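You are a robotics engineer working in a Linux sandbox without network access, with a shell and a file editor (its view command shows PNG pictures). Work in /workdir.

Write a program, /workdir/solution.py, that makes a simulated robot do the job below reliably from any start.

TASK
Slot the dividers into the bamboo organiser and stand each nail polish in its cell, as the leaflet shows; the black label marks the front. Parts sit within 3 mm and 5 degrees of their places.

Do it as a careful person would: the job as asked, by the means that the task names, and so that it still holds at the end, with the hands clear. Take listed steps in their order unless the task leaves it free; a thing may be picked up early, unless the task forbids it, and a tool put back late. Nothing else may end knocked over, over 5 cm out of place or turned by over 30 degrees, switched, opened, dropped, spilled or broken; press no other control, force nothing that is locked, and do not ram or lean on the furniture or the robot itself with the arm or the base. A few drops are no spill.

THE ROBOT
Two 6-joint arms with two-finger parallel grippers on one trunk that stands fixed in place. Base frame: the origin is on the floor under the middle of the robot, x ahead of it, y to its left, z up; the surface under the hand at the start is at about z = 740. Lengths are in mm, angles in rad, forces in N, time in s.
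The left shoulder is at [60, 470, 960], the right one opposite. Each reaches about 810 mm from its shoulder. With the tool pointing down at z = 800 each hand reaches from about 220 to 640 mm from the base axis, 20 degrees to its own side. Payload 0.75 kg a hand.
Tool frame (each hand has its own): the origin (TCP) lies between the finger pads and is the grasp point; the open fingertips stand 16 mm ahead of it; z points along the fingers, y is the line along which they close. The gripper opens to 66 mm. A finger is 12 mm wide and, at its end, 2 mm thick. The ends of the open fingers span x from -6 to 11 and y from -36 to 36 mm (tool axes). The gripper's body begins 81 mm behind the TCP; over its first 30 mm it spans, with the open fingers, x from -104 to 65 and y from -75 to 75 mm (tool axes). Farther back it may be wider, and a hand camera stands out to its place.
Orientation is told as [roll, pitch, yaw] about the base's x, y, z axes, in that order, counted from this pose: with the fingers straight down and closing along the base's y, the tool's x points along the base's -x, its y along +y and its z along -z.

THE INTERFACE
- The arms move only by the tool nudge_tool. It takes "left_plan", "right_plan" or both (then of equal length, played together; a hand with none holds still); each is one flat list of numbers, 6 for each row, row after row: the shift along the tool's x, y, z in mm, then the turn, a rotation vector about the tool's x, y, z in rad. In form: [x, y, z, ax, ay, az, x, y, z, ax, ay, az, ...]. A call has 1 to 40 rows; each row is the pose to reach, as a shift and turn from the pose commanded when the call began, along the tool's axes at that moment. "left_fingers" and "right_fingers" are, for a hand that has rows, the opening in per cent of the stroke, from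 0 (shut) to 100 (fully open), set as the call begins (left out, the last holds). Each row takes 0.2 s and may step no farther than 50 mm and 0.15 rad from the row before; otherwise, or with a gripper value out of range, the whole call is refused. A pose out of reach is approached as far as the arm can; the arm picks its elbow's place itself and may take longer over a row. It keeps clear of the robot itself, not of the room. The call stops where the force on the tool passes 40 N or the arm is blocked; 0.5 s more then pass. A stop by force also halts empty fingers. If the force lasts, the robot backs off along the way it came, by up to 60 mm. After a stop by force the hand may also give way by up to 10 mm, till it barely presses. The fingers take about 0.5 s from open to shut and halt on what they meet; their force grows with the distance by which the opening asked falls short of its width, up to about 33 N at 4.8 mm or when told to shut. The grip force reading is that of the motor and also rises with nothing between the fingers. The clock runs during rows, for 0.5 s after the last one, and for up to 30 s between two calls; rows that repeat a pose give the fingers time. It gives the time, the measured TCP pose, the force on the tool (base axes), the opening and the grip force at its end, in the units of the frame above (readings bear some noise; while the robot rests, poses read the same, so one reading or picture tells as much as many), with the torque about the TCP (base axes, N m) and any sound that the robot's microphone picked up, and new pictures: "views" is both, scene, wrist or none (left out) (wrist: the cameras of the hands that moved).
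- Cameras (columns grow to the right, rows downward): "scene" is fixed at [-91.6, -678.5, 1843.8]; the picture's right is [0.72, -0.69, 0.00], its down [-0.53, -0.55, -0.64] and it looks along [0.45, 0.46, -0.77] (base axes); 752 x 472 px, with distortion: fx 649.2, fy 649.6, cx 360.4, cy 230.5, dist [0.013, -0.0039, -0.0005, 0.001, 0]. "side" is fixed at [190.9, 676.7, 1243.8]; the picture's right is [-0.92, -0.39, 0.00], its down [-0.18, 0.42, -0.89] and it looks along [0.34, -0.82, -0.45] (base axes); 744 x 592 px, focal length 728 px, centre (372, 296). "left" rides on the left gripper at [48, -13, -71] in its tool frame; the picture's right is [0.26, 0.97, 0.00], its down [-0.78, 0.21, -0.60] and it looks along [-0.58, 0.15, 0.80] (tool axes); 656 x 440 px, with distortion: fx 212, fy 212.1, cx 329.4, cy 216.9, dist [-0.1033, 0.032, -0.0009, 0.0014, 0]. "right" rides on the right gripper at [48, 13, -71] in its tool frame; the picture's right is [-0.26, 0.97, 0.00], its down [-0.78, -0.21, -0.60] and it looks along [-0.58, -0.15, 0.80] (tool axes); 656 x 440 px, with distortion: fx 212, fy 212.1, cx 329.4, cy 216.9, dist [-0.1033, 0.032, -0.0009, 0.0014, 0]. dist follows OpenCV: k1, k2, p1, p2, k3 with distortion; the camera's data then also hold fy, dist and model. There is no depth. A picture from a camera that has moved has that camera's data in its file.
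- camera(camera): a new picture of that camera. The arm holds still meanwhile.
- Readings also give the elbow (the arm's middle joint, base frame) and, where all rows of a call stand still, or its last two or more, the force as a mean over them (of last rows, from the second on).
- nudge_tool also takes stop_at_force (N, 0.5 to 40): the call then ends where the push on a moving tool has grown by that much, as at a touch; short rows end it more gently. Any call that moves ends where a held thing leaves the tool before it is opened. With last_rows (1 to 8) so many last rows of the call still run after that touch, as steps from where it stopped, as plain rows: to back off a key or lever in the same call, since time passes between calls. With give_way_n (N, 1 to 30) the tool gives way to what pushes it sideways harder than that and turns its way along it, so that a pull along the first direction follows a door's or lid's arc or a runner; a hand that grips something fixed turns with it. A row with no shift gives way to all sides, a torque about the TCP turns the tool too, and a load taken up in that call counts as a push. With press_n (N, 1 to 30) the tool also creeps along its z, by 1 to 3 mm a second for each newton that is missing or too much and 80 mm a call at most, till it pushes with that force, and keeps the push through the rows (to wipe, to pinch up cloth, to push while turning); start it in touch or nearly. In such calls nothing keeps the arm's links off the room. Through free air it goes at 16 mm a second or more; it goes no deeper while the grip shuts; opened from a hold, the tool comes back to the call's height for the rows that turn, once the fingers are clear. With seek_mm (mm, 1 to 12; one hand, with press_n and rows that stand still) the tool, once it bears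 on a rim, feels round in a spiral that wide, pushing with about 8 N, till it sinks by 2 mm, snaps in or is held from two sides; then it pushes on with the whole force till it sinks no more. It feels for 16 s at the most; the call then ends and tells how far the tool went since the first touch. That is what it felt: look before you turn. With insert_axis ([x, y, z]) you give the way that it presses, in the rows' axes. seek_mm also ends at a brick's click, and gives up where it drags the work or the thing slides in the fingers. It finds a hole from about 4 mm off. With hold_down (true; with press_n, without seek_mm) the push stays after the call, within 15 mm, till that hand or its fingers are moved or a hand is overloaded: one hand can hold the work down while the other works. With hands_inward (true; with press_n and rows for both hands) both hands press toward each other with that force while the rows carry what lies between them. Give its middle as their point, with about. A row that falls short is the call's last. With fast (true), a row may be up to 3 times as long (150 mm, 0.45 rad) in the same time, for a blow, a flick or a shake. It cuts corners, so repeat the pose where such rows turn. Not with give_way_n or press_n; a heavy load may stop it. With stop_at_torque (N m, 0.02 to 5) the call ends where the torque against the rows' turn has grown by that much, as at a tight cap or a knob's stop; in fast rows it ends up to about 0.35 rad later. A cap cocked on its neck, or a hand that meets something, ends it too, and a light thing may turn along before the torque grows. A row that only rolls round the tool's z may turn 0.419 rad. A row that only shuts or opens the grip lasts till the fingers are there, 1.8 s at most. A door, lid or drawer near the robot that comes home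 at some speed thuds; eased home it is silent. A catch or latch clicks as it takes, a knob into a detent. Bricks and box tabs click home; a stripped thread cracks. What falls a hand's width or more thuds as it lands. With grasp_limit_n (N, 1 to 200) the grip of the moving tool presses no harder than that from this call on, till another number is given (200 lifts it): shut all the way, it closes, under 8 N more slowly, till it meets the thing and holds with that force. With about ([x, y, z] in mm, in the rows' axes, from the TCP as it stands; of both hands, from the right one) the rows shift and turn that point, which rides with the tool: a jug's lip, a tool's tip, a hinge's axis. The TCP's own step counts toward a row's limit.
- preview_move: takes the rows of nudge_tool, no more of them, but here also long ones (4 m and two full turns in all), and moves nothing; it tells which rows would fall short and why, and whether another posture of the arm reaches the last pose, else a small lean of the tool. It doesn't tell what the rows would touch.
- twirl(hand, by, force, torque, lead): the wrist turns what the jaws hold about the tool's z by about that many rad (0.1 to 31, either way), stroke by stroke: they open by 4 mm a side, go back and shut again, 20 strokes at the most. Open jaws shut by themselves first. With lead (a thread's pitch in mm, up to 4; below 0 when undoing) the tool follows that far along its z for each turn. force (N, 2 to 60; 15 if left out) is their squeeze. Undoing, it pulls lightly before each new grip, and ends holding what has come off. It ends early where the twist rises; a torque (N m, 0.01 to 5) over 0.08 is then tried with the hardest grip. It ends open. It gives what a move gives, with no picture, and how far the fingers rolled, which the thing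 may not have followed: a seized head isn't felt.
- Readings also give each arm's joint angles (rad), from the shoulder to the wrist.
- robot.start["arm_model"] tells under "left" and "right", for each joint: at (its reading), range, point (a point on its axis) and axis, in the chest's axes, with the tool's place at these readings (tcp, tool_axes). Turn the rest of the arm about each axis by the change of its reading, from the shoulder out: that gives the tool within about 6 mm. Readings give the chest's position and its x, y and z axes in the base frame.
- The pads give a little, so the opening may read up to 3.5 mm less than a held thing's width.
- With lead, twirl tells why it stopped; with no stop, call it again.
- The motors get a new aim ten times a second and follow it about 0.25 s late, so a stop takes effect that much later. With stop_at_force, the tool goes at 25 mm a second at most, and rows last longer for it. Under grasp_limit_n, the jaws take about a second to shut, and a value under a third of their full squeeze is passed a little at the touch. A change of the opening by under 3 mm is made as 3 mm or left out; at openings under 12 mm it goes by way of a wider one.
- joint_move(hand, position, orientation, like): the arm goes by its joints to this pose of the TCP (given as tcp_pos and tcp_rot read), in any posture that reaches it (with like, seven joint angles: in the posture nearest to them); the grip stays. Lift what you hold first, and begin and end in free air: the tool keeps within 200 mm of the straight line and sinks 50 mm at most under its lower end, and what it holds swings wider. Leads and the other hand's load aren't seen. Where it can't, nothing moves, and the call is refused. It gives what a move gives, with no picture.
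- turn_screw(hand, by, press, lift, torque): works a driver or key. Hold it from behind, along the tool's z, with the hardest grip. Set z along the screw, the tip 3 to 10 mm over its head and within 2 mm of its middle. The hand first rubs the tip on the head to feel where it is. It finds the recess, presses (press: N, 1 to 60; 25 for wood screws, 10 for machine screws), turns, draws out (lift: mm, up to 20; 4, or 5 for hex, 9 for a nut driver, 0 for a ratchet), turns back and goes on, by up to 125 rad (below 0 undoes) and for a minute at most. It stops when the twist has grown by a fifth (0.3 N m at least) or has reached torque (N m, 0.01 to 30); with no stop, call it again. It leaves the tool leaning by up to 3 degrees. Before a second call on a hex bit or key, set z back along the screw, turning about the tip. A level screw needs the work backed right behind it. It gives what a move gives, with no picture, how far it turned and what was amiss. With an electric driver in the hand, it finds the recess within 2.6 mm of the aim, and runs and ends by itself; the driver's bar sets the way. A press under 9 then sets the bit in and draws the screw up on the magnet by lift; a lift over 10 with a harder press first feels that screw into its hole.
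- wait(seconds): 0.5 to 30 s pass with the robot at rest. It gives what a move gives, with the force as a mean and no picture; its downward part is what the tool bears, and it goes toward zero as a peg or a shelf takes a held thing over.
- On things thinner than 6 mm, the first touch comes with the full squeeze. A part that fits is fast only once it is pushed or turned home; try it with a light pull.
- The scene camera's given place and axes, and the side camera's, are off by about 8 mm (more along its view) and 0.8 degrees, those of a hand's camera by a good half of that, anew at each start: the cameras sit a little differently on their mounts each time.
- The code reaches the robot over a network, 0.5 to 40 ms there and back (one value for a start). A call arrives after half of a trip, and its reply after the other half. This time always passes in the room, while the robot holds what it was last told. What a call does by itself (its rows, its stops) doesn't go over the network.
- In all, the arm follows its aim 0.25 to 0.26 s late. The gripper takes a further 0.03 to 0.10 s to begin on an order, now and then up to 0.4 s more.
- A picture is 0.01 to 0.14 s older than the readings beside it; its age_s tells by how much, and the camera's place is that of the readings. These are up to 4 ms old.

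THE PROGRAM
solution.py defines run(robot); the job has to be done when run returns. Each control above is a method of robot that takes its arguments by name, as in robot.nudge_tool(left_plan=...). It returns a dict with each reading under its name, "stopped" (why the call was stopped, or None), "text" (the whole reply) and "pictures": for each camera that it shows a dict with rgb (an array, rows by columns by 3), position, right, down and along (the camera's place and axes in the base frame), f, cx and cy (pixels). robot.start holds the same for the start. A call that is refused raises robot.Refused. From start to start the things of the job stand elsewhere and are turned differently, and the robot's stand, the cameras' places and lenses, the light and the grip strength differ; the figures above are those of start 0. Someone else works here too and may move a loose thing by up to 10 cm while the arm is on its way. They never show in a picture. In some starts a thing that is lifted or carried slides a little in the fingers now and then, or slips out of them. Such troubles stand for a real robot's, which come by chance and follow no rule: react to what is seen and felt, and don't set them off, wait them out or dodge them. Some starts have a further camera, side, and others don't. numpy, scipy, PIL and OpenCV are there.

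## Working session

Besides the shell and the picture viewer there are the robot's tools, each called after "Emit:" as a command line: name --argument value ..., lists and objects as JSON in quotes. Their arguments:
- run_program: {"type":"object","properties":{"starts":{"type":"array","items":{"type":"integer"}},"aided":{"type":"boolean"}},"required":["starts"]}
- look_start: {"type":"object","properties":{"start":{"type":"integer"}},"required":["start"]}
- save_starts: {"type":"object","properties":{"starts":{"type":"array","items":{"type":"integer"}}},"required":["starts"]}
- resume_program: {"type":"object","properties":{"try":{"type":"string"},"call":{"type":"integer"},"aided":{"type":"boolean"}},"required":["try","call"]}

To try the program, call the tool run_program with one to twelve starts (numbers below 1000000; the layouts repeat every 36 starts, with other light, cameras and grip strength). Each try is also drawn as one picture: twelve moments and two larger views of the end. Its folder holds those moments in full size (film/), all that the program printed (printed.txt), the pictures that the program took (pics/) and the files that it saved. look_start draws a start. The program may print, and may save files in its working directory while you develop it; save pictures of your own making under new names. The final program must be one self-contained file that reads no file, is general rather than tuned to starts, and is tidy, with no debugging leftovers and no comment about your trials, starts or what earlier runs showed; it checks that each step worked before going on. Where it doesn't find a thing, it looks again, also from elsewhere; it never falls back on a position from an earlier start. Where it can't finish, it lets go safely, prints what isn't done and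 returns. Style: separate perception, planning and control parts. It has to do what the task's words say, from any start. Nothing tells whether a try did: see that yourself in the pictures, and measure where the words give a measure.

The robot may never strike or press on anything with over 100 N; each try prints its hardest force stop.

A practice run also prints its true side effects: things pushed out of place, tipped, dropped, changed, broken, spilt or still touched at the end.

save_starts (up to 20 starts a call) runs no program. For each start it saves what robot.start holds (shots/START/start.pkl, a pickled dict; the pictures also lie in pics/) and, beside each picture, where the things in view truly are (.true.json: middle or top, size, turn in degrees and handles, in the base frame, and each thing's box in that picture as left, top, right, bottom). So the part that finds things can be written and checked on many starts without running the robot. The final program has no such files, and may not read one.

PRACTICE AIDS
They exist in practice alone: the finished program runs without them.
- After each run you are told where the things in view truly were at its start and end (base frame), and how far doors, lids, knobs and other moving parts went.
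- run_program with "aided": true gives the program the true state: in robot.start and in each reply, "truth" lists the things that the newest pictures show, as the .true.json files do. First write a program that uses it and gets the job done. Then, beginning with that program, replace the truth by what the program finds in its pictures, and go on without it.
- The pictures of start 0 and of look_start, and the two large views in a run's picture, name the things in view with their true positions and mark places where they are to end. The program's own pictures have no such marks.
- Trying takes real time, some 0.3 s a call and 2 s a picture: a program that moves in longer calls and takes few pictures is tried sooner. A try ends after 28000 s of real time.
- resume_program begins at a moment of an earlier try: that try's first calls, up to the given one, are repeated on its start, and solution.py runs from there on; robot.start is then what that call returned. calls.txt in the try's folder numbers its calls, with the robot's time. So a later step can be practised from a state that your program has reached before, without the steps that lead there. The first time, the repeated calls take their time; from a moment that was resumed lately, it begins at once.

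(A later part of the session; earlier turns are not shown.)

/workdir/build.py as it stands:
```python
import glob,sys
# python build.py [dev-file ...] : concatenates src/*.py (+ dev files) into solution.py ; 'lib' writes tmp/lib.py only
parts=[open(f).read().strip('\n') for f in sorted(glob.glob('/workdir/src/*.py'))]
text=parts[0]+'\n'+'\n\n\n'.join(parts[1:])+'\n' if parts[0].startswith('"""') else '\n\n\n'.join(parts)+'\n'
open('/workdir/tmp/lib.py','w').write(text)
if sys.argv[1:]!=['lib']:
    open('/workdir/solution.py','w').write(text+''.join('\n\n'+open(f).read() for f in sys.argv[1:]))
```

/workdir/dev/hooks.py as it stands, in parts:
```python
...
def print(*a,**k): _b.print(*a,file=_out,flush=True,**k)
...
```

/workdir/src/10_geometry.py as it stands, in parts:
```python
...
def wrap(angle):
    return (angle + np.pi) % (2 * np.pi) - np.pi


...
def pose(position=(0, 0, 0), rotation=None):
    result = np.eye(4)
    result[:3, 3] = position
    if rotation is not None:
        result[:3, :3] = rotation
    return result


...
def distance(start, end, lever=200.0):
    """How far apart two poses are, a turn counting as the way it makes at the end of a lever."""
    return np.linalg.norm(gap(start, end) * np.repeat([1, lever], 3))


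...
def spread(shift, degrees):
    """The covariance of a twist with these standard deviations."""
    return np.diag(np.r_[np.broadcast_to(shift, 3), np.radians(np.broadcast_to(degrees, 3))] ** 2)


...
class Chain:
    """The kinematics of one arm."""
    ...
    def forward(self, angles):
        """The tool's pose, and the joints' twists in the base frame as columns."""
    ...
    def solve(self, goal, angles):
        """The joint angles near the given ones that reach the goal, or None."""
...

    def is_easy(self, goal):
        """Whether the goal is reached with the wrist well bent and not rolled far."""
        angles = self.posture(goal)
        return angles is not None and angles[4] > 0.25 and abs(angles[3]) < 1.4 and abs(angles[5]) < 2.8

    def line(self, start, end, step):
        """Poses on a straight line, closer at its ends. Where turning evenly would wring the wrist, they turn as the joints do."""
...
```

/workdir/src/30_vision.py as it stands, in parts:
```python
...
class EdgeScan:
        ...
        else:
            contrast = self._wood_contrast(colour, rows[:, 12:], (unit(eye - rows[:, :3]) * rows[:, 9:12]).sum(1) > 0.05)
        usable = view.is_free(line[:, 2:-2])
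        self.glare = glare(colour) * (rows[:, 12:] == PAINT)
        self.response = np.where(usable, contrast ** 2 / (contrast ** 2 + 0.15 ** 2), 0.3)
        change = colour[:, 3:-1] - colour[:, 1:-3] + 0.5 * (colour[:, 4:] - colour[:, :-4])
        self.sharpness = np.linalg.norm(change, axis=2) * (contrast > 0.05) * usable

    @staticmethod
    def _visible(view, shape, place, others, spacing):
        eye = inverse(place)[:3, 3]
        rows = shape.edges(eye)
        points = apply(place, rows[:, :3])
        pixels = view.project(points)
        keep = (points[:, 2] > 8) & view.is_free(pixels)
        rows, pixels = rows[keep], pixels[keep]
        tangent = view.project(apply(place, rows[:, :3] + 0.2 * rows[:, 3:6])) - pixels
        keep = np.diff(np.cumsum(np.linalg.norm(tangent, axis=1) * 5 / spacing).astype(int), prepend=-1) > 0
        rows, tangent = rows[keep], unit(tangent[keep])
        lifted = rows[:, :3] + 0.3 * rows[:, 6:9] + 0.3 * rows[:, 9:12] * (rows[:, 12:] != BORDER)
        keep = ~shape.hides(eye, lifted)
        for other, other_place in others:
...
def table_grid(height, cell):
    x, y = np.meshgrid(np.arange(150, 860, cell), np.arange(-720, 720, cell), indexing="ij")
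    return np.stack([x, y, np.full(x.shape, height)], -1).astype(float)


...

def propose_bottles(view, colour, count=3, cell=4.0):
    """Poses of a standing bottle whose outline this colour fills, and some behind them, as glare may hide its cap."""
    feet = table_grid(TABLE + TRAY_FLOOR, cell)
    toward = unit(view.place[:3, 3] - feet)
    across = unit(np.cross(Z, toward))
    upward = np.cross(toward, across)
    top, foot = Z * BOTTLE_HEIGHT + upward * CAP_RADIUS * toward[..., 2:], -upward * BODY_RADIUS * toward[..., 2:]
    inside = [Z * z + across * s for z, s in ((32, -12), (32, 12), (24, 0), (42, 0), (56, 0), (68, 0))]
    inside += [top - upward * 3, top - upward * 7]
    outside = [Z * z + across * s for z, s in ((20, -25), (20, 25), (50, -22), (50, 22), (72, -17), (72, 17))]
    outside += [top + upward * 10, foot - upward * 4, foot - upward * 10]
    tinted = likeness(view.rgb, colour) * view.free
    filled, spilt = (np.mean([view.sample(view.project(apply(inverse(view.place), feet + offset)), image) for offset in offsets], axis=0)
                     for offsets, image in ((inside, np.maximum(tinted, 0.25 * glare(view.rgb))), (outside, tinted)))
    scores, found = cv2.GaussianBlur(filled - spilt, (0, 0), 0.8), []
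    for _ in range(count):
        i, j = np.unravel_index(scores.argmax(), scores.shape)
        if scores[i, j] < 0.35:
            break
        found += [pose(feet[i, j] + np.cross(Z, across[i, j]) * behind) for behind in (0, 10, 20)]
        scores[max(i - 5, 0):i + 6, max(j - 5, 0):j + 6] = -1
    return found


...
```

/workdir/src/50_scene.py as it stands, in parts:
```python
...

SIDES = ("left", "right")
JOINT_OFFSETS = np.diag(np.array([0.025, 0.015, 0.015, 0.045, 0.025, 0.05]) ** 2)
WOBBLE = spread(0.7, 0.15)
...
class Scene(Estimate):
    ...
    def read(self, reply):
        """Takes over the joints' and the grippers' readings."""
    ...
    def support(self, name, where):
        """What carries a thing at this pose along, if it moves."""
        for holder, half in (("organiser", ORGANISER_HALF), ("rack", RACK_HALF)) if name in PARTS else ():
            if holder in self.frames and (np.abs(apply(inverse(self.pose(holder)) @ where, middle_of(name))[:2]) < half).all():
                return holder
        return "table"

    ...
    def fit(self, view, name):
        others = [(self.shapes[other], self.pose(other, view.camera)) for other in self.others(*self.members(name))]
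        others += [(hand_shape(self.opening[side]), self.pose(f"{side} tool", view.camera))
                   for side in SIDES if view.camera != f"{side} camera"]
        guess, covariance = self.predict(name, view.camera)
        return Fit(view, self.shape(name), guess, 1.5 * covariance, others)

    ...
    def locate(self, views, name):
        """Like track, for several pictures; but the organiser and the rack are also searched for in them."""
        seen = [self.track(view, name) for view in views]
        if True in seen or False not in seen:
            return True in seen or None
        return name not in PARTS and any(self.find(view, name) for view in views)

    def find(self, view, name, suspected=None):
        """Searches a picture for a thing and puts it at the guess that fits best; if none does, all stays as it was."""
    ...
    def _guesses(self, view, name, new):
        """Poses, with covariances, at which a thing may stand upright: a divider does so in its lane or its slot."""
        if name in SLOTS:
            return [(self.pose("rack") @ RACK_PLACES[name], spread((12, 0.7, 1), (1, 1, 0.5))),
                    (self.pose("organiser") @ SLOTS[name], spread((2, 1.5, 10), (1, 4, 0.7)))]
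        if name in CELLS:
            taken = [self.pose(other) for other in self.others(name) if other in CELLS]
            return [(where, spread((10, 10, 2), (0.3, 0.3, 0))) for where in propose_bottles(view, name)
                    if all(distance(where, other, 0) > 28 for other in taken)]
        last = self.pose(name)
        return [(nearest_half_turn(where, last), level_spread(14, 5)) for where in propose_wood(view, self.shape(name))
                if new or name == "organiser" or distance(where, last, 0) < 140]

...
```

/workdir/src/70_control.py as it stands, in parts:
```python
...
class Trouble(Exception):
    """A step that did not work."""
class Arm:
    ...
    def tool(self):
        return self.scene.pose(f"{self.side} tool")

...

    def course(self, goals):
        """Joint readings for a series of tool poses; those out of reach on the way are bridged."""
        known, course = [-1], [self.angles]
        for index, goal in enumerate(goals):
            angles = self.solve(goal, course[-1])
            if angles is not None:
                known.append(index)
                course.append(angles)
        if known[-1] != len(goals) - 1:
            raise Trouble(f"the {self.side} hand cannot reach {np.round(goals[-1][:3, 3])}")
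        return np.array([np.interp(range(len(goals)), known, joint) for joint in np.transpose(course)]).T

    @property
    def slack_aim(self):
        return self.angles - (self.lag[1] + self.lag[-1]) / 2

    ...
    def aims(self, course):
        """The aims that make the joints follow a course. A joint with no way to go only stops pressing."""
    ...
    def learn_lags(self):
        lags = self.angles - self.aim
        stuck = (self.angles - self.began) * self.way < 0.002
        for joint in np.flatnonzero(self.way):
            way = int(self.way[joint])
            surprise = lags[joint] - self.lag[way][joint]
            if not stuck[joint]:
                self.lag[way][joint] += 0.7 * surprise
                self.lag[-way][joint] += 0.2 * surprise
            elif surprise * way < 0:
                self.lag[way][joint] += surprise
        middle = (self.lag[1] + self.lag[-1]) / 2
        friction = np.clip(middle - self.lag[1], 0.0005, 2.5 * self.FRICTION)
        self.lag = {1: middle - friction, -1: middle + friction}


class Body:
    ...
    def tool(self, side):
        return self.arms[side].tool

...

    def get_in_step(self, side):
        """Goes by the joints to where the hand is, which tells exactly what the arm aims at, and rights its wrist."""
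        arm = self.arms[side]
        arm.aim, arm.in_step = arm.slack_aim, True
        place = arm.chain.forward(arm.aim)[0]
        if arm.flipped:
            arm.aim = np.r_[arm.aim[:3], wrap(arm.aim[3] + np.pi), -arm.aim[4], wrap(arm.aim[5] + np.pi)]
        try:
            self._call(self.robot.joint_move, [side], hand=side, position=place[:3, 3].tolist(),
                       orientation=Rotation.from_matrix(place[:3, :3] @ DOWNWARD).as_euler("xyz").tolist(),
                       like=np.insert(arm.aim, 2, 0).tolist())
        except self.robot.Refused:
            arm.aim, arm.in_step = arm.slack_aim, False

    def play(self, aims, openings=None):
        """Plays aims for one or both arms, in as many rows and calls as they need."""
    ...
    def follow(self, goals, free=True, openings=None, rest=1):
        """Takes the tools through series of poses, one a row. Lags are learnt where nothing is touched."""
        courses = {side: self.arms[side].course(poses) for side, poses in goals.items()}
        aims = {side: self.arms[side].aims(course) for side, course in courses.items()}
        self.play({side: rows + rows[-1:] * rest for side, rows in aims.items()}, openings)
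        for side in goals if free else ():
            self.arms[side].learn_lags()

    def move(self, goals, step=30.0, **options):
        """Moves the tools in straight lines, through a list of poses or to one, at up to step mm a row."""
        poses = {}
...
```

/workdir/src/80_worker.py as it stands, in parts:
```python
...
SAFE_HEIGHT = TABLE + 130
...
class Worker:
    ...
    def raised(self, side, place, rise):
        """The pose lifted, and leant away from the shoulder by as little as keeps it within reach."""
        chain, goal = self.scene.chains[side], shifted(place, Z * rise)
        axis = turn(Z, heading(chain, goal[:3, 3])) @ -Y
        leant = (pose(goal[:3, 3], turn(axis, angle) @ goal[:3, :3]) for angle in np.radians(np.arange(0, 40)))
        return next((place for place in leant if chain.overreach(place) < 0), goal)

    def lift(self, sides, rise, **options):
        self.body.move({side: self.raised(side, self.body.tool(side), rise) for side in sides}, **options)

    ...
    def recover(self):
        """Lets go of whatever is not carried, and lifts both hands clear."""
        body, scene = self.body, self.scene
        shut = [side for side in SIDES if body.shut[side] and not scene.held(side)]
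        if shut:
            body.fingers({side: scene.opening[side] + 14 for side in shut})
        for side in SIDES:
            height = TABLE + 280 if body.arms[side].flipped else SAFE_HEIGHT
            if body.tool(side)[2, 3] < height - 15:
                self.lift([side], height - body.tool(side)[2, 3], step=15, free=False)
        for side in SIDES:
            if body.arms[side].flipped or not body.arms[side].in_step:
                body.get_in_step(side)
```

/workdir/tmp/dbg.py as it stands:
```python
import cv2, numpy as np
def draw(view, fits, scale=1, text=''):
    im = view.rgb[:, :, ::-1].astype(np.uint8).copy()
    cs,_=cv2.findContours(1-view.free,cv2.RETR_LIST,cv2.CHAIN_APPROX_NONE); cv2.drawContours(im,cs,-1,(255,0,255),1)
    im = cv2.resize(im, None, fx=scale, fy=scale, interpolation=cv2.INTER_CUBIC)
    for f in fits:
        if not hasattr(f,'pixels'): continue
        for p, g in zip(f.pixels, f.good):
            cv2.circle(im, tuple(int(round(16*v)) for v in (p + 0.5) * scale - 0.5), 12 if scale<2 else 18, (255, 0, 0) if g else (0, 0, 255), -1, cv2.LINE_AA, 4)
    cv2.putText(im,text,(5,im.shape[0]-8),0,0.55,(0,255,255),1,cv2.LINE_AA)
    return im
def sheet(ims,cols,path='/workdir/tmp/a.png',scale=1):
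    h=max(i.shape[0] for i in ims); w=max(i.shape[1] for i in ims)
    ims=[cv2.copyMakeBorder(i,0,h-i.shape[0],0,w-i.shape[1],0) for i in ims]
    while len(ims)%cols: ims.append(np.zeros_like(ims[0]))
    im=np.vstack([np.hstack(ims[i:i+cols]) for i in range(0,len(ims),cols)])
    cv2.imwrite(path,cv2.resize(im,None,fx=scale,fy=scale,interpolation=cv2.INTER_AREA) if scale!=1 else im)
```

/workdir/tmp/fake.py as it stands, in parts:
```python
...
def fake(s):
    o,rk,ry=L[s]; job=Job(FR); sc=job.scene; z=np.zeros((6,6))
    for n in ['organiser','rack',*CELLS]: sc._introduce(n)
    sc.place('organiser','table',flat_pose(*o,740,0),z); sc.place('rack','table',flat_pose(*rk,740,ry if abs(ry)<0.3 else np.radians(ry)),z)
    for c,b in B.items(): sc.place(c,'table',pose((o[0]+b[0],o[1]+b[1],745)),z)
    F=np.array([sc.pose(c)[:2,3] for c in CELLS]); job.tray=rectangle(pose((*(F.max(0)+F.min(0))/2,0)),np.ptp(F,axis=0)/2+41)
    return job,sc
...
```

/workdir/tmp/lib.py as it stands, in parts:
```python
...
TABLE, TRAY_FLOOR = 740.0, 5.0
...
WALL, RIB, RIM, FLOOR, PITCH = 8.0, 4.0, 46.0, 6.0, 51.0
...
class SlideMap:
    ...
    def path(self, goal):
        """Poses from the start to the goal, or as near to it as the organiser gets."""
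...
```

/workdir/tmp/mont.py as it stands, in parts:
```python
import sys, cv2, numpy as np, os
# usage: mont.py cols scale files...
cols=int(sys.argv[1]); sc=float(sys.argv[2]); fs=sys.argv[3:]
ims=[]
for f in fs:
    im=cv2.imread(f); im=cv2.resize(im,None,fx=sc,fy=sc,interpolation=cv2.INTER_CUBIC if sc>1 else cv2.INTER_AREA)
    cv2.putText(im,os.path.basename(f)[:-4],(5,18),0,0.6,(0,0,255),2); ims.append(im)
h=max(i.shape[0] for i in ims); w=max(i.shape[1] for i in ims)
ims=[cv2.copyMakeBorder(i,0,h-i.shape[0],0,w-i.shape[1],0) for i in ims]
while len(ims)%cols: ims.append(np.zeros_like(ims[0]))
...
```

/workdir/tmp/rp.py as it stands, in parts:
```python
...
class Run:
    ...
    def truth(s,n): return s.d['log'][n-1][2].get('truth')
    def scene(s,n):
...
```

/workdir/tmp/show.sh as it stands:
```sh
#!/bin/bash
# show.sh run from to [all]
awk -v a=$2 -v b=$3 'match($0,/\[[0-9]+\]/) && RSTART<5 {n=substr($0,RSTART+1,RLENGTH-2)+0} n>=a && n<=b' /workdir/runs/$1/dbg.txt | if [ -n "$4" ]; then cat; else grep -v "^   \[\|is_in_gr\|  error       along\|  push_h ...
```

```bash
cd /workdir && cat tmp/rp.py tmp/fake.py | head -70; sed -n 322,349p runs/031_start25/dbg.txt | cut -c1-200
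```

```text
# replay helper: restores the scene at a look of a run
import sys, pickle, json, glob, copy
sys.path.insert(0,'/workdir/tmp')
from lib import *
import lib
from dbg import *
np.set_printoptions(precision=2,suppress=True,linewidth=200)
class Run:
    def __init__(s,name):
        s.dir=sorted(glob.glob('/workdir/runs/%s*'%name))[0]; s.d=pickle.load(open(s.dir+'/log.pkl','rb'))
        s.looks={l[0]:l for l in s.d['looks']}; s.order=[l[0] for l in s.d['looks']]
        s.files=sorted((f for f in glob.glob(s.dir+'/pics/*.png') if not f.split('/')[-1].startswith('000')),key=lambda f:int(f.split('/')[-1].split('_')[0]))
    def pic(s,f):
        p=json.load(open(f[:-4]+'.json')); p['rgb']=cv2.imread(f)[:,:,::-1].copy(); return p
    def start(s):
        st=dict(s.d['start']); st['pictures']={f.split('_')[-1][:-4]:s.pic(f) for f in sorted(glob.glob(s.dir+'/pics/000_*.png'))}; return st
    def picture(s,n): return s.pic(s.files[s.order.index(n)])
    def truth(s,n): return s.d['log'][n-1][2].get('truth')
    def scene(s,n):
        sc=Scene(s.start()); _,cam,frames,cov,angles,opening,shapes=s.looks[n][:7]
        sc.frames={}
        for k,(v,t) in frames.items():
            f=object.__new__(getattr(lib,t)); f.__dict__.update(v)
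            if t=='ArmFrame': f.chain=sc.chains[k.split()[0]]
            sc.frames[k]=f
        sc.covariance=cov.astype(float); sc.angles=dict(angles); sc.opening=dict(opening)
        sc.shapes={k:(ORGANISER if k=='organiser' else BottleShape(k) if k in CELLS else DIVIDERS[DIVIDER_KINDS[k]]) for k in shapes}
        sc.lost=set(s.looks[n][7]) if len(s.looks[n])>7 else set()
        return sc,sc.view(s.picture(n),cam)
from rp import *
import time
L=pickle.load(open('/workdir/tmp/layouts.pkl','rb'))
B={'blue':(-76,-223),'orange':(-12,-223),'purple':(52,-223),'green':(116,-223),'yellow':(-76,-297),'pink':(-12,-297),'red':(52,-297)}
START=Run('023_start47').start()
class FR: start=START
def fake(s):
    o,rk,ry=L[s]; job=Job(FR); sc=job.scene; z=np.zeros((6,6))
    for n in ['organiser','rack',*CELLS]: sc._introduce(n)
    sc.place('organiser','table',flat_pose(*o,740,0),z); sc.place('rack','table',flat_pose(*rk,740,ry if abs(ry)<0.3 else np.radians(ry)),z)
    for c,b in B.items(): sc.place(c,'table',pose((o[0]+b[0],o[1]+b[1],745)),z)
    F=np.array([sc.pose(c)[:2,3] for c in CELLS]); job.tray=rectangle(pose((*(F.max(0)+F.min(0))/2,0)),np.ptp(F,axis=0)/2+41)
    return job,sc
def fake_hold(sc,side,name,grip):
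    ch=sc.chains[side]; q=ch.posture(grip.tool); sc.angles[side]=q; sc.frames[side+' arm'].read(q); sc.opening[side]=grip.width-0.5
    sc.pinch(side,name,np.zeros((6,6)))
def show(name,sc,g):
    if g is None: return 'NONE'
    h=inverse(sc.pose(name))@g.tool; t=tilt_of(h); c=crowding(g,sc.obstacles(name))
    if name in CELLS: return '%.0f/a%.0f%s'%(np.degrees(t),np.degrees(askew(sc.chains['right'],g.tool)),'/c%.0f'%c if c>0 else '')
    return '%.0f/%.0f/d%.0f%s'%(np.degrees(t),h[0,3]*np.sign(h[1,1])-(5-h[2,3])*np.sin(t),-h[2,3],'/c%.0f'%c if c>0 else '')
   [299] right: orgr 0.87/1315 s0.8 rack 0.00/0 s-1.0 orae 0.22/55 s1.2 orae 0.49/51 s1.9 orae 0.46/52 s1.2 orae 0.48/52 s0.4 orae 0.33/64 s2.3 orae 0.04/34 s3.8 ora 
   [301] right: orgr 0.00/0 s-1.0 rack 0.00/0 s-1.0 orae 0.00/0 s-1.0 orae 0.00/0 s-1.0 
      suspect [325. -19. 747.] z-axis [-0.28 -0.01  0.96] x-axis [-0.63  0.75 -0.18]
   [303] right: orgr 0.73/1224 s1.3 rack 0.00/0 s-1.0 orae 0.43/29 s2.5 orae 0.37/26 s2.1 orae 0.45/27 s1.4 orae 0.43/35 s3.3 orae 0.39/36 s4.1 orae 0.48/31 s0.8 ora | orae true-est [-16.5  -7.2  28.3
   [305] right: orgr 0.86/1314 s0.7 rack 0.00/0 s-1.0 orae 0.55/44 s2.2 orae 0.44/39 s1.7 orae 0.41/38 s0.8 orae 0.57/38 s1.1 orae 0.46/35 s1.0 orae 0.62/37 s0.3 ora | orae true-est [ -3.4 -16.   36.6
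   [307] right: orgr 0.74/1323 s0.4 rack 0.00/0 s-1.0 orae 0.32/41 s0.8 orae 0.47/36 s1.0 orae 0.44/39 s1.8 orae 0.43/40 s1.1 orae 0.53/28 s0.8 orae 0.27/30 s1.5 ora 
      suspect [325. -25. 766.] z-axis [-0.23 -0.29  0.93] x-axis [0.54 0.75 0.37]
[307] TROUBLE the orange bottle is not to be found
[307] t=567 seek orange
   [309] right: orgr 0.79/1286 s0.7 rack 0.00/0 s-1.0 orae 0.33/33 s2.7 orae 0.47/32 s1.6 orae 0.49/22 s1.2 orae 0.22/38 s2.5 orae 0.44/41 s1.0 orae 0.39/33 s2.4 ora 
   [311] right: orgr 0.82/1408 s0.7 rack 0.00/0 s-1.0 orae 0.48/41 s1.8 orae 0.54/40 s1.1 orae 0.69/38 s0.9 orae 0.42/36 s1.4 orae 0.57/38 s0.6 orae 0.57/38 s0.9 ora | orae true-est [  0.2 -28.   41.4
   [313] right: orgr 0.76/1375 s0.6 rack 0.00/0 s-1.0 orae 0.36/38 s0.4 orae 0.42/43 s1.8 orae 0.40/41 s0.7 orae 0.44/42 s0.3 orae 0.19/57 s0.3 orae 0.18/57 s0.7 ora 
      suspect [322. -31. 767.] z-axis [-0.11  0.08  0.99] x-axis [0.64 0.77 0.01]
   [315] right: orgr 0.72/1154 s1.0 rack 0.00/0 s-1.0 orae 0.75/28 s0.9 orae 0.42/30 s1.8 orae 0.39/30 s1.0 orae 0.47/38 s3.0 orae 0.19/32 s3.7 orae 0.20/30 s4.3 ora | orae true-est [-3.7 -1.1 15.7] t
   [317] right: orgr 0.78/1250 s0.9 rack 0.00/0 s-1.0 orae 0.31/45 s0.4 orae 0.42/34 s0.6 orae 0.44/36 s1.1 orae 0.53/36 s0.5 orae 0.12/43 s1.7 orae 0.45/33 s0.6 ora 
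   [319] right: orgr 0.77/1304 s0.7 rack 0.00/0 s-1.0 orae 0.50/34 s0.8 orae 0.48/35 s1.6 orae 0.48/37 s0.9 orae 0.36/36 s2.0 orae 0.32/37 s2.7 orae 0.30/37 s3.5 ora 
      suspect [329. -17. 771.] z-axis [-0.38 -0.42  0.82] x-axis [-0.85 -0.19 -0.5 ]
   [321] right: orgr 0.00/0 s-1.0 rack 0.00/0 s-1.0 orae 0.70/27 s0.6 orae 0.70/27 s0.3 orae 0.00/32 s2.7 orae 0.00/0 s-1.0 
   [323] right: orgr 0.00/0 s-1.0 rack 0.00/0 s-1.0 orae 0.19/35 s0.6 orae 0.00/35 s2.5 orae 0.03/36 s2.1 orae 0.03/36 s1.8 orae 0.00/0 s-1.0 
   [325] right: orgr 0.65/721 s0.8 rack 0.00/0 s-1.0 orae 0.30/55 s1.4 orae 0.28/53 s2.4 orae 0.34/44 s3.7 orae 0.40/43 s1.8 orae 0.32/44 s1.7 orae 0.28/43 s2.0 orae 
   [327] right: orgr 0.85/1367 s0.9 rack 0.00/0 s-1.0 orae 0.52/27 s0.4 orae 0.57/51 s2.0 orae 0.57/51 s1.2 orae 0.54/52 s0.4 orae 0.35/57 s2.3 orae 0.02/29 s3.7 ora | orae true-est [-2.  -3.1 10.6] t
   [329] right: orgr 0.00/0 s-1.0 rack 0.00/0 s-1.0 orae 0.00/0 s-1.0 
      suspect [314.  -8. 741.] z-axis [ 0.12 -0.05  0.99] x-axis [ 0.83  0.55 -0.08]
   [331] right: orgr 0.76/1214 s0.7 rack 0.00/0 s-1.0 orae 0.38/52 s1.9 orae 0.66/32 s0.4 orae 0.43/33 s0.7 orae 0.68/31 s1.3 orae 0.52/40 s1.1 orae 0.51/32 s2.7 ora | orae true-est [-32.  -10.3  41.3
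   [333] right: orgr 0.77/1391 s0.8 rack 0.00/0 s-1.0 orae 0.31/35 s0.5 orae 0.44/34 s0.7 orae 0.54/38 s0.4 orae 0.40/37 s0.4 orae 0.09/51 s1.6 orae 0.38/37 s0.5 ora | orae true-est [ -0.2 -25.7  45.6
   [335] right: orgr 0.80/1376 s0.7 rack 0.00/0 s-1.0 orae 0.22/37 s0.9 orae 0.53/36 s0.9 orae 0.33/38 s1.3 orae 0.43/42 s0.9 orae 0.11/58 s1.7 orae 0.07/57 s0.8 ora 
      suspect [325. -10. 783.] z-axis [-0.3  -0.66  0.69] x-axis [-0.5  -0.51 -0.7 ]
[335] TROUBLE the orange bottle is not to be found
```

```bash
cd /workdir && python - <<'E'
def sub(p,old,new):
    s=open(p).read(); assert old in s,(p,old); open(p,'w').write(s.replace(old,new))
p='src/70_control.py'
sub(p,'''    def course(self, goals):
        """Joint readings for a series of tool poses; those out of reach on the way are bridged."""
        known, course = [-1], [self.angles]
        for index, goal in enumerate(goals):
            angles = self.solve(goal, course[-1])
            if angles is not None:
                known.append(index)
                course.append(angles)
        if known[-1] != len(goals) - 1:
            raise Trouble(f"the {self.side} hand cannot reach {np.round(goals[-1][:3, 3])}")
        return np.array([np.interp(range(len(goals)), known, joint) for joint in np.transpose(course)]).T
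''','''    def course(self, goals):
        """Joint readings for a series of tool poses. Those out of reach are bridged, as are those that would roll the wrist over."""
        course, last, wrung = [self.angles], self.angles, False
        for goal in goals:
            angles = self.solve(goal, last)
            if angles is not None and abs(angles[3]) > 1.7 and not self.flipped:
                angles, wrung = self.solve(goal, Chain.mirrored(angles)), True
            course.append(np.full(6, np.nan) if angles is None else angles)
            last = last if angles is None else angles
        if angles is None:
            raise Trouble(f"the {self.side} hand cannot reach {np.round(goals[-1][:3, 3])}")
        course, rows = np.array(course), np.arange(len(course))
        course[1:-1][wrung & (np.abs(course[1:-1, 3]) > 0.7), 3:] = np.nan
        return np.array([np.interp(rows[1:], rows[np.isfinite(joint)], joint[np.isfinite(joint)]) for joint in course.T]).T
''')
sub(p,"surprise = lags[joint] - self.lag[way][joint]","surprise = np.clip(lags[joint] - self.lag[way][joint], -0.02, 0.02)")
sub(p,'''        arm = self.arms[side]
        arm.aim, arm.in_step = arm.slack_aim, True
        place = arm.chain.forward(arm.aim)[0]
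        if arm.flipped:
            arm.aim = np.r_[arm.aim[:3], wrap(arm.aim[3] + np.pi), -arm.aim[4], wrap(arm.aim[5] + np.pi)]
''','''        arm = self.arms[side]
        arm.aim, arm.in_step = arm.slack_aim, True
        place = arm.chain.forward(arm.aim)[0]
        if arm.flipped:
            arm.aim = Chain.mirrored(arm.aim)
''')
sub(p,'''    def get_in_step(self, side):''','''    def draw_back(self, side):
        """Raises a hand and draws it in by shoulder and elbow alone, which any posture allows."""
        angles = self.arms[side].angles
        self.play({side: [np.r_[angles[0], 0.1, 1.5, np.clip(angles[3:], -2.9, 2.9)]] * 2})

    def get_in_step(self, side):''')
sub(p,'''        self.play({side: rows + rows[-1:] * rest for side, rows in aims.items()}, openings)
        for side in goals if free else ():
            self.arms[side].learn_lags()
''','''        self.play({side: rows + rows[-1:] * rest for side, rows in aims.items()}, openings)
        for side in goals if free else ():
            if self.arms[side].flipped:
                raise Trouble(f"the {side} wrist has rolled over")
            self.arms[side].learn_lags()
''')
p='src/10_geometry.py'
sub(p,'''    def is_easy(self, goal):''','''    @staticmethod
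    def mirrored(angles):
        """The joint angles that give the same pose with the wrist rolled over."""
        return np.r_[angles[:3], wrap(angles[3] + np.pi), -angles[4], wrap(angles[5] + np.pi)]

    def is_easy(self, goal):''')
p='src/80_worker.py'
sub(p,'''        for side in SIDES:
            height = TABLE + 280 if body.arms[side].flipped else SAFE_HEIGHT
            if body.tool(side)[2, 3] < height - 15:
                self.lift([side], height - body.tool(side)[2, 3], step=15, free=False)
        for side in SIDES:
            if body.arms[side].flipped or not body.arms[side].in_step:
                body.get_in_step(side)
''','''        for side, arm in body.arms.items():
            rise = SAFE_HEIGHT - arm.tool[2, 3]
            if rise > 15 and arm.solve(self.raised(side, arm.tool, rise)) is not None:
                self.lift([side], rise, step=15, free=False)
            if arm.flipped or arm.tool[2, 3] < SAFE_HEIGHT - 30:
                body.draw_back(side)
        for side, arm in body.arms.items():
            if arm.flipped or not arm.in_step:
                body.get_in_step(side)
''')
p='src/30_vision.py'
sub(p,'''def propose_bottles(view, colour, count=3, cell=4.0):
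    """Poses of a standing bottle whose outline this colour fills, and some behind them, as glare may hide its cap."""
    feet = table_grid(TABLE + TRAY_FLOOR, cell)''','''def propose_bottles(view, colour, height, count=3, cell=4.0):
    """Poses of a bottle, standing so high, whose outline this colour fills; and some behind them, as glare may hide its cap."""
    feet = table_grid(TABLE + height, cell)''')
p='src/50_scene.py'
sub(p,'''            return [(where, spread((10, 10, 2), (0.3, 0.3, 0))) for where in propose_bottles(view, name)
                    if all(distance(where, other, 0) > 28 for other in taken)]
''','''            on_top = [] if new else [where for where in propose_bottles(view, name, RIM) if self.support(name, where) == "organiser"]
            return [(where, spread((10, 10, 2), (0.3, 0.3, 0))) for where in propose_bottles(view, name, TRAY_FLOOR) + on_top
                    if all(distance(where, other, 0) > 28 for other in taken)]
''')
E
python build.py lib && cd tmp && cat > t44.py <<'E'
from rp import *
R=Run('031_start25')
for n in [n for n in R.order if 284<n<340 and R.looks[n][1]=='right']:
    sc,v=R.scene(n); sc.lost.add('orange'); sc.locate([v],'organiser')
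    ok=sc.find(v,'orange')
    print(n,ok,sc.pose('orange','organiser')[:3,3].round() if ok else '', '%.2f/%d'%(lambda f:(f.share,f.count))(sc.fit(v,'orange')) if ok else '')
print([t for t in R.truth(311) if 'bottle' in t['name'] and t['centre'][0]<400], [t['centre'] for t in R.truth(311) if 'organiser' in t['name']])
E
python t44.py; python - <<'E'
import sys; sys.path.insert(0,'/workdir/tmp')
from fake import *
job,sc=fake(25); arm=job.body.arms['right']; ch=arm.chain
q=np.array([0.927,0.407,1.864,0.616,-0.045,-0.648]); sc.angles['right']=q; sc.frames['right arm'].read(q)
goal=ch.forward(np.array([0.44,0.94,0.82,2.89,-0.77,-2.77]))[0]
c=arm.course(ch.line(arm.tool,goal,30)); print(c.round(2)); print(np.array([ch.forward(a)[0][:3,3] for a in c]).round().T)
E
```

```text
285 True [ -4. -20.  46.] 0.90/53
287 True [ -3. -20.  46.] 0.86/51
289 True [ -4. -20.  47.] 0.72/42
291 True [ -4. -21.  47.] 0.86/48
293 True [545. -11.   5.] 0.65/21
295 False  
297 False  
299 True [ -5. -21.  47.] 0.70/47
301 False  
303 True [ -3. -21.  46.] 0.82/47
305 True [ -5. -20.  46.] 0.93/54
307 True [ -5. -20.  47.] 0.86/48
309 True [ -4. -21.  46.] 0.92/57
311 True [ -5. -21.  46.] 0.84/53
313 True [ -5. -20.  46.] 0.85/52
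315 True [ -3. -20.  46.] 0.93/50
317 True [ -5. -20.  46.] 0.85/47
319 True [ -5. -20.  46.] 0.87/47
321 True [544.  -9.   5.] 0.70/19
323 False  
325 True [562. -10.   5.] 0.68/17
327 True [ -5. -21.  46.] 0.82/56
329 False  
331 True [ -3. -21.  46.] 0.85/50
333 True [ -5. -20.  46.] 0.83/49
335 True [ -5. -21.  46.] 0.93/55
337 True [ -3. -21.  46.] 0.81/47
339 True [ -5. -21.  46.] 0.80/51
[{'name': 'nail polish bottle', 'centre': [322.0, -32.0, 825.0], 'size': [36.0, 36.0, 78.0], 'yaw': -136.0, 'tilt': 0, 'foot_top_z': [786.0, 864.0]}] [[332.0, -12.0, 763.0]]
[[ 0.92  0.41  1.86  0.65 -0.04 -0.68]
 [ 0.91  0.41  1.86  0.39 -0.02 -0.42]
 [ 0.9   0.41  1.85  0.14 -0.   -0.16]
 [ 0.87  0.42  1.83 -0.12  0.02  0.11]
 [ 0.85  0.43  1.81 -0.38  0.04  0.37]
 [ 0.82  0.44  1.79 -0.63  0.06  0.63]
 [ 0.78  0.46  1.76 -0.47  0.09  0.48]
 [ 0.74  0.48  1.71 -0.38  0.13  0.41]
 [ 0.71  0.5   1.66 -0.34  0.18  0.37]
 [ 0.67  0.53  1.6  -0.31  0.23  0.35]
 [ 0.63  0.57  1.54 -0.29  0.28  0.35]
 [ 0.6   0.61  1.46 -0.28  0.34  0.35]
 [ 0.57  0.65  1.38 -0.27  0.4   0.35]
 [ 0.54  0.7   1.29 -0.27  0.46  0.36]
 [ 0.51  0.74  1.2  -0.26  0.53  0.36]
 [ 0.49  0.79  1.11 -0.26  0.59  0.37]
 [ 0.47  0.84  1.02 -0.26  0.64  0.37]
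 [ 0.46  0.88  0.94 -0.26  0.69  0.37]
 [ 0.45  0.91  0.88 -0.25  0.73  0.37]
 [ 0.44  0.93  0.83 -0.25  0.76  0.37]
 [ 0.44  0.94  0.82 -0.25  0.77  0.37]]
[[ 402.  403.  409.  420.  436.  456.  474.  494.  515.  537.  560.  581.  603.  623.  641.  657.  671.  682.  690.  695.  697.]
 [ -26.  -28.  -32.  -39.  -49.  -60.  -71.  -83.  -96. -110. -124. -137. -150. -163. -174. -184. -192. -199. -204. -207. -208.]
 [ 896.  894.  892.  891.  890.  891.  890.  889.  887.  885.  884.  882.  880.  879.  878.  876.  875.  874.  874.  873.  873.]]
```

```bash
cd /workdir && python - <<'E'
def sub(p,old,new):
    s=open(p).read(); assert old in s,(p,old); open(p,'w').write(s.replace(old,new))
p='src/50_scene.py'
sub(p,'''                    if all(distance(where, other, 0) > 28 for other in taken)]
''','''                    if all(distance(where, other, 0) > 28 for other in taken)
                    and np.linalg.norm((where[:3, 3] - self.chains["right"].shoulder)[:2]) < REACH]
''')
sub(p,'''SIDES = ("left", "right")
''','''SIDES, REACH = ("left", "right"), 810.0
''')
E
cat > dev/opts.json <<'E'
{"seek":16,"drop":{"divider 5":[["organiser",-25,-10,105,-10,10,10]],"orange":[["organiser",10,-30,135,40,20,15]],"pink":[["organiser",-40,-70,130,40,20,0]],"yellow":[["base",500,-370,880,10,20,10]],"green":[["organiser",20,-60,160,90,20,0]]}}
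E
python build.py dev/hooks.py && python build.py lib
```

```text
(no output)
```

Emit:
run_program --starts '[8,15]' --aided true

```text
start 8: the program ran to its end; ended at 397 s after 205 calls; force stops 0; side effects: none; picture: runs/032_start8/film.png
truly, at the start (base frame, mm): long divider middle [559.0, 334.0, 765.0], turned -1.0 degrees; long divider middle [559.0, 268.0, 765.0], turned -1.0 degrees; long divider middle [558.0, 202.0, 765.0], turned -1.0 degrees; short divider middle [560.0, 367.0, 765.0], turned -1.0 degrees; short divider middle [559.0, 301.0, 765.0], turned -1.0 degrees; short divider middle [558.0, 235.0, 765.0], turned -1.0 degrees; short divider middle [558.0, 169.0, 765.0], turned -1.0 degrees; nail polish bottle middle [592.0, -337.0, 784.0], turned -90.0 degrees; nail polish bottle middle [528.0, -263.0, 784.0], turned -90.0 degrees; nail polish bottle middle [464.0, -337.0, 784.0], turned -90.0 degrees; nail polish bottle middle [656.0, -263.0, 784.0], turned -90.0 degrees; nail polish bottle middle [464.0, -263.0, 784.0], turned -90.0 degrees; nail polish bottle middle [528.0, -337.0, 784.0], turned -90.0 degrees; nail polish bottle middle [592.0, -263.0, 784.0], turned -90.0 degrees; divider tray middle [559.0, 268.0, 749.0], turned -91.0 degrees; bamboo organiser middle [540.0, -40.0, 763.0], turned -90.0 degrees
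truly, at the end (base frame, mm): long divider middle [281.0, -9.0, 766.0], turned -100.0 degrees; long divider middle [332.0, -17.0, 766.0], turned -100.0 degrees; long divider middle [382.0, -26.0, 766.0], turned -100.0 degrees; short divider middle [560.0, 367.0, 765.0], turned -1.0 degrees; short divider middle [318.0, -50.0, 788.0], turned -20.0 degrees; short divider middle [336.0, 8.0, 766.0], turned -10.0 degrees; short divider middle [345.0, 58.0, 766.0], turned -10.0 degrees; nail polish bottle middle [592.0, -337.0, 784.0], turned -90.0 degrees; nail polish bottle middle [528.0, -263.0, 784.0], turned -90.0 degrees; nail polish bottle middle [464.0, -337.0, 784.0], turned -90.0 degrees; nail polish bottle middle [656.0, -263.0, 784.0], turned -90.0 degrees; nail polish bottle middle [464.0, -263.0, 784.0], turned -90.0 degrees; nail polish bottle middle [528.0, -337.0, 784.0], turned -90.0 degrees; nail polish bottle middle [592.0, -263.0, 784.0], turned -90.0 degrees; bamboo organiser middle [332.0, -18.0, 763.0], turned -100.0 degrees; white tray middle [560.0, -300.0, 745.0], turned -90.0 degrees
[175] INJECTED DROP
[178] TROUBLE short divider 5 slipped out of the fingers
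[205] TROUBLE short divider 5 is not where it was
TypeError: can't multiply sequence by non-int of type 'numpy.bool'
calls 205 looks 77 real 372 cpu 40

start 15: the program ran to its end; ended at 589 s after 289 calls; force stops 0; side effects: none; picture: runs/032_start15/film.png
truly, at the start (base frame, mm): long divider middle [612.0, 375.0, 765.0], turned 0.0 degrees; long divider middle [611.0, 309.0, 765.0], turned 0.0 degrees; long divider middle [611.0, 243.0, 765.0], turned 0.0 degrees; short divider middle [612.0, 408.0, 765.0], turned 0.0 degrees; short divider middle [611.0, 342.0, 765.0], turned 0.0 degrees; short divider middle [611.0, 276.0, 765.0], turned 0.0 degrees; short divider middle [611.0, 210.0, 765.0], turned 0.0 degrees; nail polish bottle middle [642.0, -287.0, 784.0], turned -90.0 degrees; nail polish bottle middle [578.0, -213.0, 784.0], turned -90.0 degrees; nail polish bottle middle [514.0, -287.0, 784.0], turned -90.0 degrees; nail polish bottle middle [706.0, -213.0, 784.0], turned -90.0 degrees; nail polish bottle middle [514.0, -213.0, 784.0], turned -90.0 degrees; nail polish bottle middle [578.0, -287.0, 784.0], turned -90.0 degrees; nail polish bottle middle [642.0, -213.0, 784.0], turned -90.0 degrees
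truly, at the end (base frame, mm): long divider middle [281.0, -12.0, 766.0], turned -100.0 degrees; long divider middle [331.0, -20.0, 766.0], turned -100.0 degrees; long divider middle [382.0, -29.0, 766.0], turned -100.0 degrees; short divider middle [612.0, 408.0, 765.0], turned 0.0 degrees; short divider middle [327.0, -58.0, 788.0], turned -21.0 degrees; short divider middle [335.0, 4.0, 766.0], turned -10.0 degrees; short divider middle [345.0, 55.0, 766.0], turned -10.0 degrees; nail polish bottle middle [642.0, -287.0, 784.0], turned -90.0 degrees; nail polish bottle middle [578.0, -213.0, 784.0], turned -90.0 degrees; nail polish bottle middle [514.0, -287.0, 784.0], turned -90.0 degrees; nail polish bottle middle [706.0, -213.0, 784.0], turned -90.0 degrees; nail polish bottle middle [514.0, -213.0, 784.0], turned -90.0 degrees; nail polish bottle middle [578.0, -287.0, 784.0], turned -90.0 degrees; nail polish bottle middle [642.0, -213.0, 784.0], turned -90.0 degrees; bamboo organiser middle [331.0, -21.0, 763.0], turned -100.0 degrees; white tray middle [610.0, -250.0, 745.0], turned -90.0 degrees
[178] INJECTED DROP
[181] TROUBLE short divider 5 slipped out of the fingers
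[208] TROUBLE short divider 5 is not where it was
[235] TROUBLE short divider 5 is not where it was
[262] TROUBLE short divider 5 is not where it was
[289] TROUBLE short divider 5 is not where it was
TypeError: can't multiply sequence by non-int of type 'numpy.bool'
calls 289 looks 118 real 525 cpu 63
```

```bash
cd /workdir && tmp/show.sh 032_start8 178 206 all | cut -c1-220; tmp/show.sh 032_start15 200 236 all | cut -c1-220; grep -B3 TypeError runs/032_start8/dbg.txt
```

```text
[178] TROUBLE short divider 5 slipped out of the fingers
[179] t=342 seek divider 5
   [181] left : orgr 0.89/1321 s0.8 rack 0.00/0 s-1.0 div5 0.00/0 s-1.0 div5 0.37/136 s3.0 
   [183] left : orgr 0.84/1157 s1.1 rack 0.76/108 s0.7 div5 0.17/133 s1.0 div5 0.22/79 s2.0 
   [185] left : orgr 0.85/1293 s0.6 rack 0.00/0 s-1.0 div5 0.22/9 s1.2 div5 0.26/122 s1.5 
      suspect [337. -47. 766.] z-axis [ 0.32  0.87 -0.37] x-axis [-0.95  0.27 -0.17]
   [187] left : orgr 0.88/1391 s0.8 rack 0.00/0 s-1.0 div5 0.00/0 s-1.0 div5 0.32/142 s3.6 div5 0.69/116 s1.4 div5 0.89/107 s1.7 | div5 true-est [-1.4 12.  15.1] tilt 90
   [189] left : orgr 0.87/1229 s0.7 rack 0.78/27 s0.3 div5 0.31/100 s2.3 div5 0.36/96 s3.7 div5 0.13/108 s2.1 div5 0.10/87 s0.8 div5 0.41/125 s2.3 div5 0.89/131 s5.1 | di
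   [191] left : orgr 0.94/1241 s0.5 rack 0.00/0 s-1.0 div5 0.45/126 s0.9 div5 0.51/138 s2.3 div5 0.00/0 s-1.0 div5 0.25/128 s1.9 div5 0.53/134 s1.3 div5 0.84/122 s1. | di
      suspect [336. -43. 765.] z-axis [ 0.32  0.91 -0.27] x-axis [-0.94  0.27 -0.19]
   [193] left : orgr 0.00/0 s-1.0 rack 0.95/154 s1.4 div5 0.00/0 s-1.0 
   [195] left : orgr 0.95/87 s1.1 rack 0.92/166 s1.5 div5 0.00/0 s-1.0 
   [197] left : orgr 0.95/593 s1.1 rack 0.75/126 s0.4 div5 0.37/71 s1.3 div5 0.49/73 s1.1 div5 0.14/120 s0.8 div5 0.38/65 s0.8 div5 0.74/61 s1.3 div5 0.80/61 s1.6 | div5 
   [199] left : orgr 0.90/1219 s0.9 rack 0.62/39 s0.6 div5 0.66/111 s1.5 div5 0.63/114 s2.3 | div5 true-est [-4.9  9.6 14.5] tilt 90
   [201] left : orgr 0.00/0 s-1.0 rack 1.00/35 s0.3 div5 0.00/0 s-1.0 
      suspect [304. -59. 796.] z-axis [-0.28 -0.78  0.57] x-axis [ 0.94 -0.35 -0.01]
   [203] left : orgr 0.93/1255 s0.7 rack 0.00/0 s-1.0 div5 0.62/105 s1.5 div5 0.65/107 s2.0 | div5 true-est [-3.7  7.2 11.1] tilt 90
      is_in_grooves along 0.9 side [14.7 -5.2] up [-28.6   4.7] F [-10.3, 10.9, -2.6]
[203] t=388 take divider 5
      grip divider 5 [317. -73. 780.] z-axis [-0.28 -0.95  0.14] x-axis [-0.95  0.26 -0.16] open 68 width 5 crowd 33 held [ 20. -23. -12.] tilt 34
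   [205] left : orgr 0.82/1516 s2.0 div5 0.12/139 s1.9 div5 0.16/123 s1.5 | div5 true-est [-3.7  7.2 11.1] tilt 90
[205] TROUBLE short divider 5 is not where it was
Traceback (most recent call last):
  File "solution.py", line 1936, in take
    self.close_on(name, self.reach_for(name, plan, self.watcher(side, nearest, goal[:3, 0] if name in SLOTS else None)))
                        ~~~~~~~~~~~~~~^^^^^^^^^^^^^^^^^^^^^^^^^^^^^^^^^^^^^^^^^^^^^^^^^^^^^^^^^^^^^^^^^^^^^^^^^^^^^^^^^
  File "solution.py", line 1907, in reach_for
    self.expect(list(grips), name)
    ~~~~~~~~~~~^^^^^^^^^^^^^^^^^^^
  File "solution.py", line 1832, in expect
    raise Trouble(f"{title(name)} is not where it was")
<run_path>.Trouble: short divider 5 is not where it was

During handling of the above exception, another exception occurred:

Traceback (most recent call last):
  File "solution.py", line 2431, in run
    try: _run(_Robot(robot))
         ~~~~^^^^^^^^^^^^^^^
  File "solution.py", line 2298, in run
    job.do()
    ~~~~~~^^
  File "solution.py", line 2282, in do
    self.put_all(self.fit_divider, list(SLOTS))
    ~~~~~~~~~~~~^^^^^^^^^^^^^^^^^^^^^^^^^^^^^^^
  File "solution.py", line 2410, in _pa2
    if names: return _pa(self,step,names,last and 'only' not in _OPT)
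                     ~~~^^^^^^^^^^^^^^^^^^^^^^^^^^^^^^^^^^^^^^^^^^^^^
  File "solution.py", line 2269, in put_all
    self.attempt(step, name)
    ~~~~~~~~~~~~^^^^^^^^^^^^
  File "solution.py", line 2253, in attempt
    return step(*arguments)
  File "solution.py", line 2165, in fit_divider
    self.hold(name, ["long", "short", "bottles"][DIVIDER_KINDS[name] == "short":])
    ~~~~~~~~~^^^^^^^^^^^^^^^^^^^^^^^^^^^^^^^^^^^^^^^^^^^^^^^^^^^^^^^^^^^^^^^^^^^^^
  File "solution.py", line 2061, in hold
    self.take(name)
    ~~~~~~~~~^^^^^^
  File "solution.py", line 2420, in g
    try: return f(self,*a,**k)
                ~^^^^^^^^^^^^^
  File "solution.py", line 1939, in take
    self.failed_grips += [self.body.tool(side)] * self.body.shut[side]
                         ~~~~~~~~~~~~~~~~~~~~~~~^~~~~~~~~~~~~~~~~~~~~~
TypeError: can't multiply sequence by non-int of type 'numpy.bool'

calls 205 looks 77 real 372 cpu 40
   [200] left : orgr 0.95/485 s1.4 rack 0.67/99 s0.3 div5 0.50/52 s0.6 div5 0.50/52 s1.1 div5 0.09/79 s0.6 div5 0.30/60 s1.0 div5 0.83/48 s1.3 div5 0.85/54 s1.4 | div5 tr
   [202] left : orgr 0.89/1084 s1.1 rack 0.59/54 s0.3 div5 0.88/111 s2.3 div5 0.66/103 s0.9 | div5 true-est [-3.4  8.6 10.7] tilt 90
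   [204] left : orgr 0.00/0 s-1.0 rack 0.99/79 s0.3 div5 0.00/0 s-1.0 
      suspect [314. -65. 802.] z-axis [-0.31 -0.86  0.41] x-axis [ 0.89 -0.41 -0.2 ]
   [206] left : orgr 0.90/1293 s0.6 rack 0.00/0 s-1.0 div5 0.59/125 s0.8 div5 0.70/122 s1.5 | div5 true-est [-3.6  8.1  8.7] tilt 90
      is_in_grooves along 5.7 side [-24.2 -52.5] up [-11.6   6. ] F [-10.6, 10.2, -2.6]
[206] t=400 take divider 5
      grip divider 5 [338. -44. 775.] z-axis [ 0.31  0.93 -0.2 ] x-axis [-0.95  0.3  -0.08] open 56 width 40 crowd 12 held [ 25.  14. -20.] tilt -70
   [208] left : orgr 0.85/1487 s1.5 div5 0.35/218 s5.2 div5 0.58/201 s2.7 | div5 true-est [-3.6  8.1  8.7] tilt 90
[208] TROUBLE short divider 5 is not where it was
[209] t=410 seek divider 5
   [211] left : orgr 0.90/1358 s0.6 rack 0.00/0 s-1.0 div5 0.00/0 s-1.0 div5 0.36/157 s3.7 
   [213] left : orgr 0.83/1315 s1.1 rack 0.00/0 s-1.0 div5 0.41/32 s1.7 div5 0.16/101 s0.9 
   [215] left : orgr 0.88/1357 s1.1 rack 0.00/0 s-1.0 div5 0.00/0 s-1.0 div5 0.22/151 s2.0 
      suspect [337. -53. 761.] z-axis [ 0.34  0.88 -0.34] x-axis [-0.94  0.34 -0.08]
   [217] left : orgr 0.90/1358 s0.4 rack 0.00/0 s-1.0 div5 0.00/0 s-1.0 div5 0.32/159 s3.9 div5 0.72/114 s1.2 div5 0.85/114 s1.5 | div5 true-est [ 0.9 16.  21.5] tilt 90
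   [219] left : orgr 0.84/1259 s0.8 rack 0.00/0 s-1.0 div5 0.03/75 s0.1 div5 0.55/71 s4.0 div5 0.33/30 s1.1 div5 0.13/114 s0.7 div5 0.37/131 s2.1 div5 0.80/141 s3.6 | div
   [221] left : orgr 0.92/1312 s1.0 rack 0.00/0 s-1.0 div5 0.41/148 s2.2 div5 0.71/155 s5.4 | div5 true-est [ -1.   -2.8 -11. ] tilt 90
      suspect [333. -48. 768.] z-axis [ 0.35  0.9  -0.25] x-axis [-0.93  0.29 -0.23]
   [223] left : orgr 0.00/0 s-1.0 rack 0.81/112 s0.2 div5 0.00/0 s-1.0 | div5 true-est [ -1.   -2.8 -11. ] tilt 90
   [225] left : orgr 0.00/0 s-1.0 rack 0.94/163 s0.7 div5 0.00/0 s-1.0 
   [227] left : orgr 0.94/494 s1.1 rack 0.80/95 s0.2 div5 0.42/53 s2.4 div5 0.38/58 s2.2 div5 0.06/71 s0.8 div5 0.40/60 s1.4 div5 0.75/53 s2.1 div5 0.81/54 s2.6 | div5 tr
   [229] left : orgr 0.90/1068 s0.9 rack 0.66/53 s0.6 div5 0.75/106 s1.5 div5 0.59/98 s1.0 | div5 true-est [-2.2 10.9 15.5] tilt 90
   [231] left : orgr 0.00/0 s-1.0 rack 0.98/66 s0.1 div5 0.00/0 s-1.0 
      suspect [316. -83. 777.] z-axis [-0.29 -0.84  0.46] x-axis [ 0.93 -0.36 -0.07]
   [233] left : orgr 0.91/1379 s0.5 rack 0.00/0 s-1.0 div5 0.67/130 s1.1 div5 0.56/133 s0.8 | div5 true-est [-2.  10.5 14.6] tilt 90
      is_in_grooves along 10.7 side [  8.4 -12.5] up [-32.5   0.4] F [-11.3, 11.4, -2.9]
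[233] t=460 take divider 5
      grip divider 5 [324. -84. 777.] z-axis [-0.29 -0.94  0.17] x-axis [-0.95  0.26 -0.16] open 56 width 40 crowd 1 held [-22. -12. -20.] tilt -86
   [235] left : orgr 0.85/1252 s1.2 div5 0.50/245 s6.0 div5 0.50/195 s1.9 | div5 true-est [-2.  10.5 14.6] tilt 90
[235] TROUBLE short divider 5 is not where it was
[236] t=470 seek divider 5
  File "solution.py", line 1939, in take
    self.failed_grips += [self.body.tool(side)] * self.body.shut[side]
                         ~~~~~~~~~~~~~~~~~~~~~~~^~~~~~~~~~~~~~~~~~~~~~
TypeError: can't multiply sequence by non-int of type 'numpy.bool'
```

```bash
cd /workdir && ls runs/032_start8/d{19,20}*.jpg && python tmp/mont.py 2 0.75 $(ls runs/032_start8/d{19,20}*.jpg | tail -4)
```

```text
runs/032_start8/d191.jpg
runs/032_start8/d193.jpg
runs/032_start8/d195.jpg
runs/032_start8/d197.jpg
runs/032_start8/d199.jpg
runs/032_start8/d201.jpg
runs/032_start8/d203.jpg
runs/032_start8/d205.jpg
```

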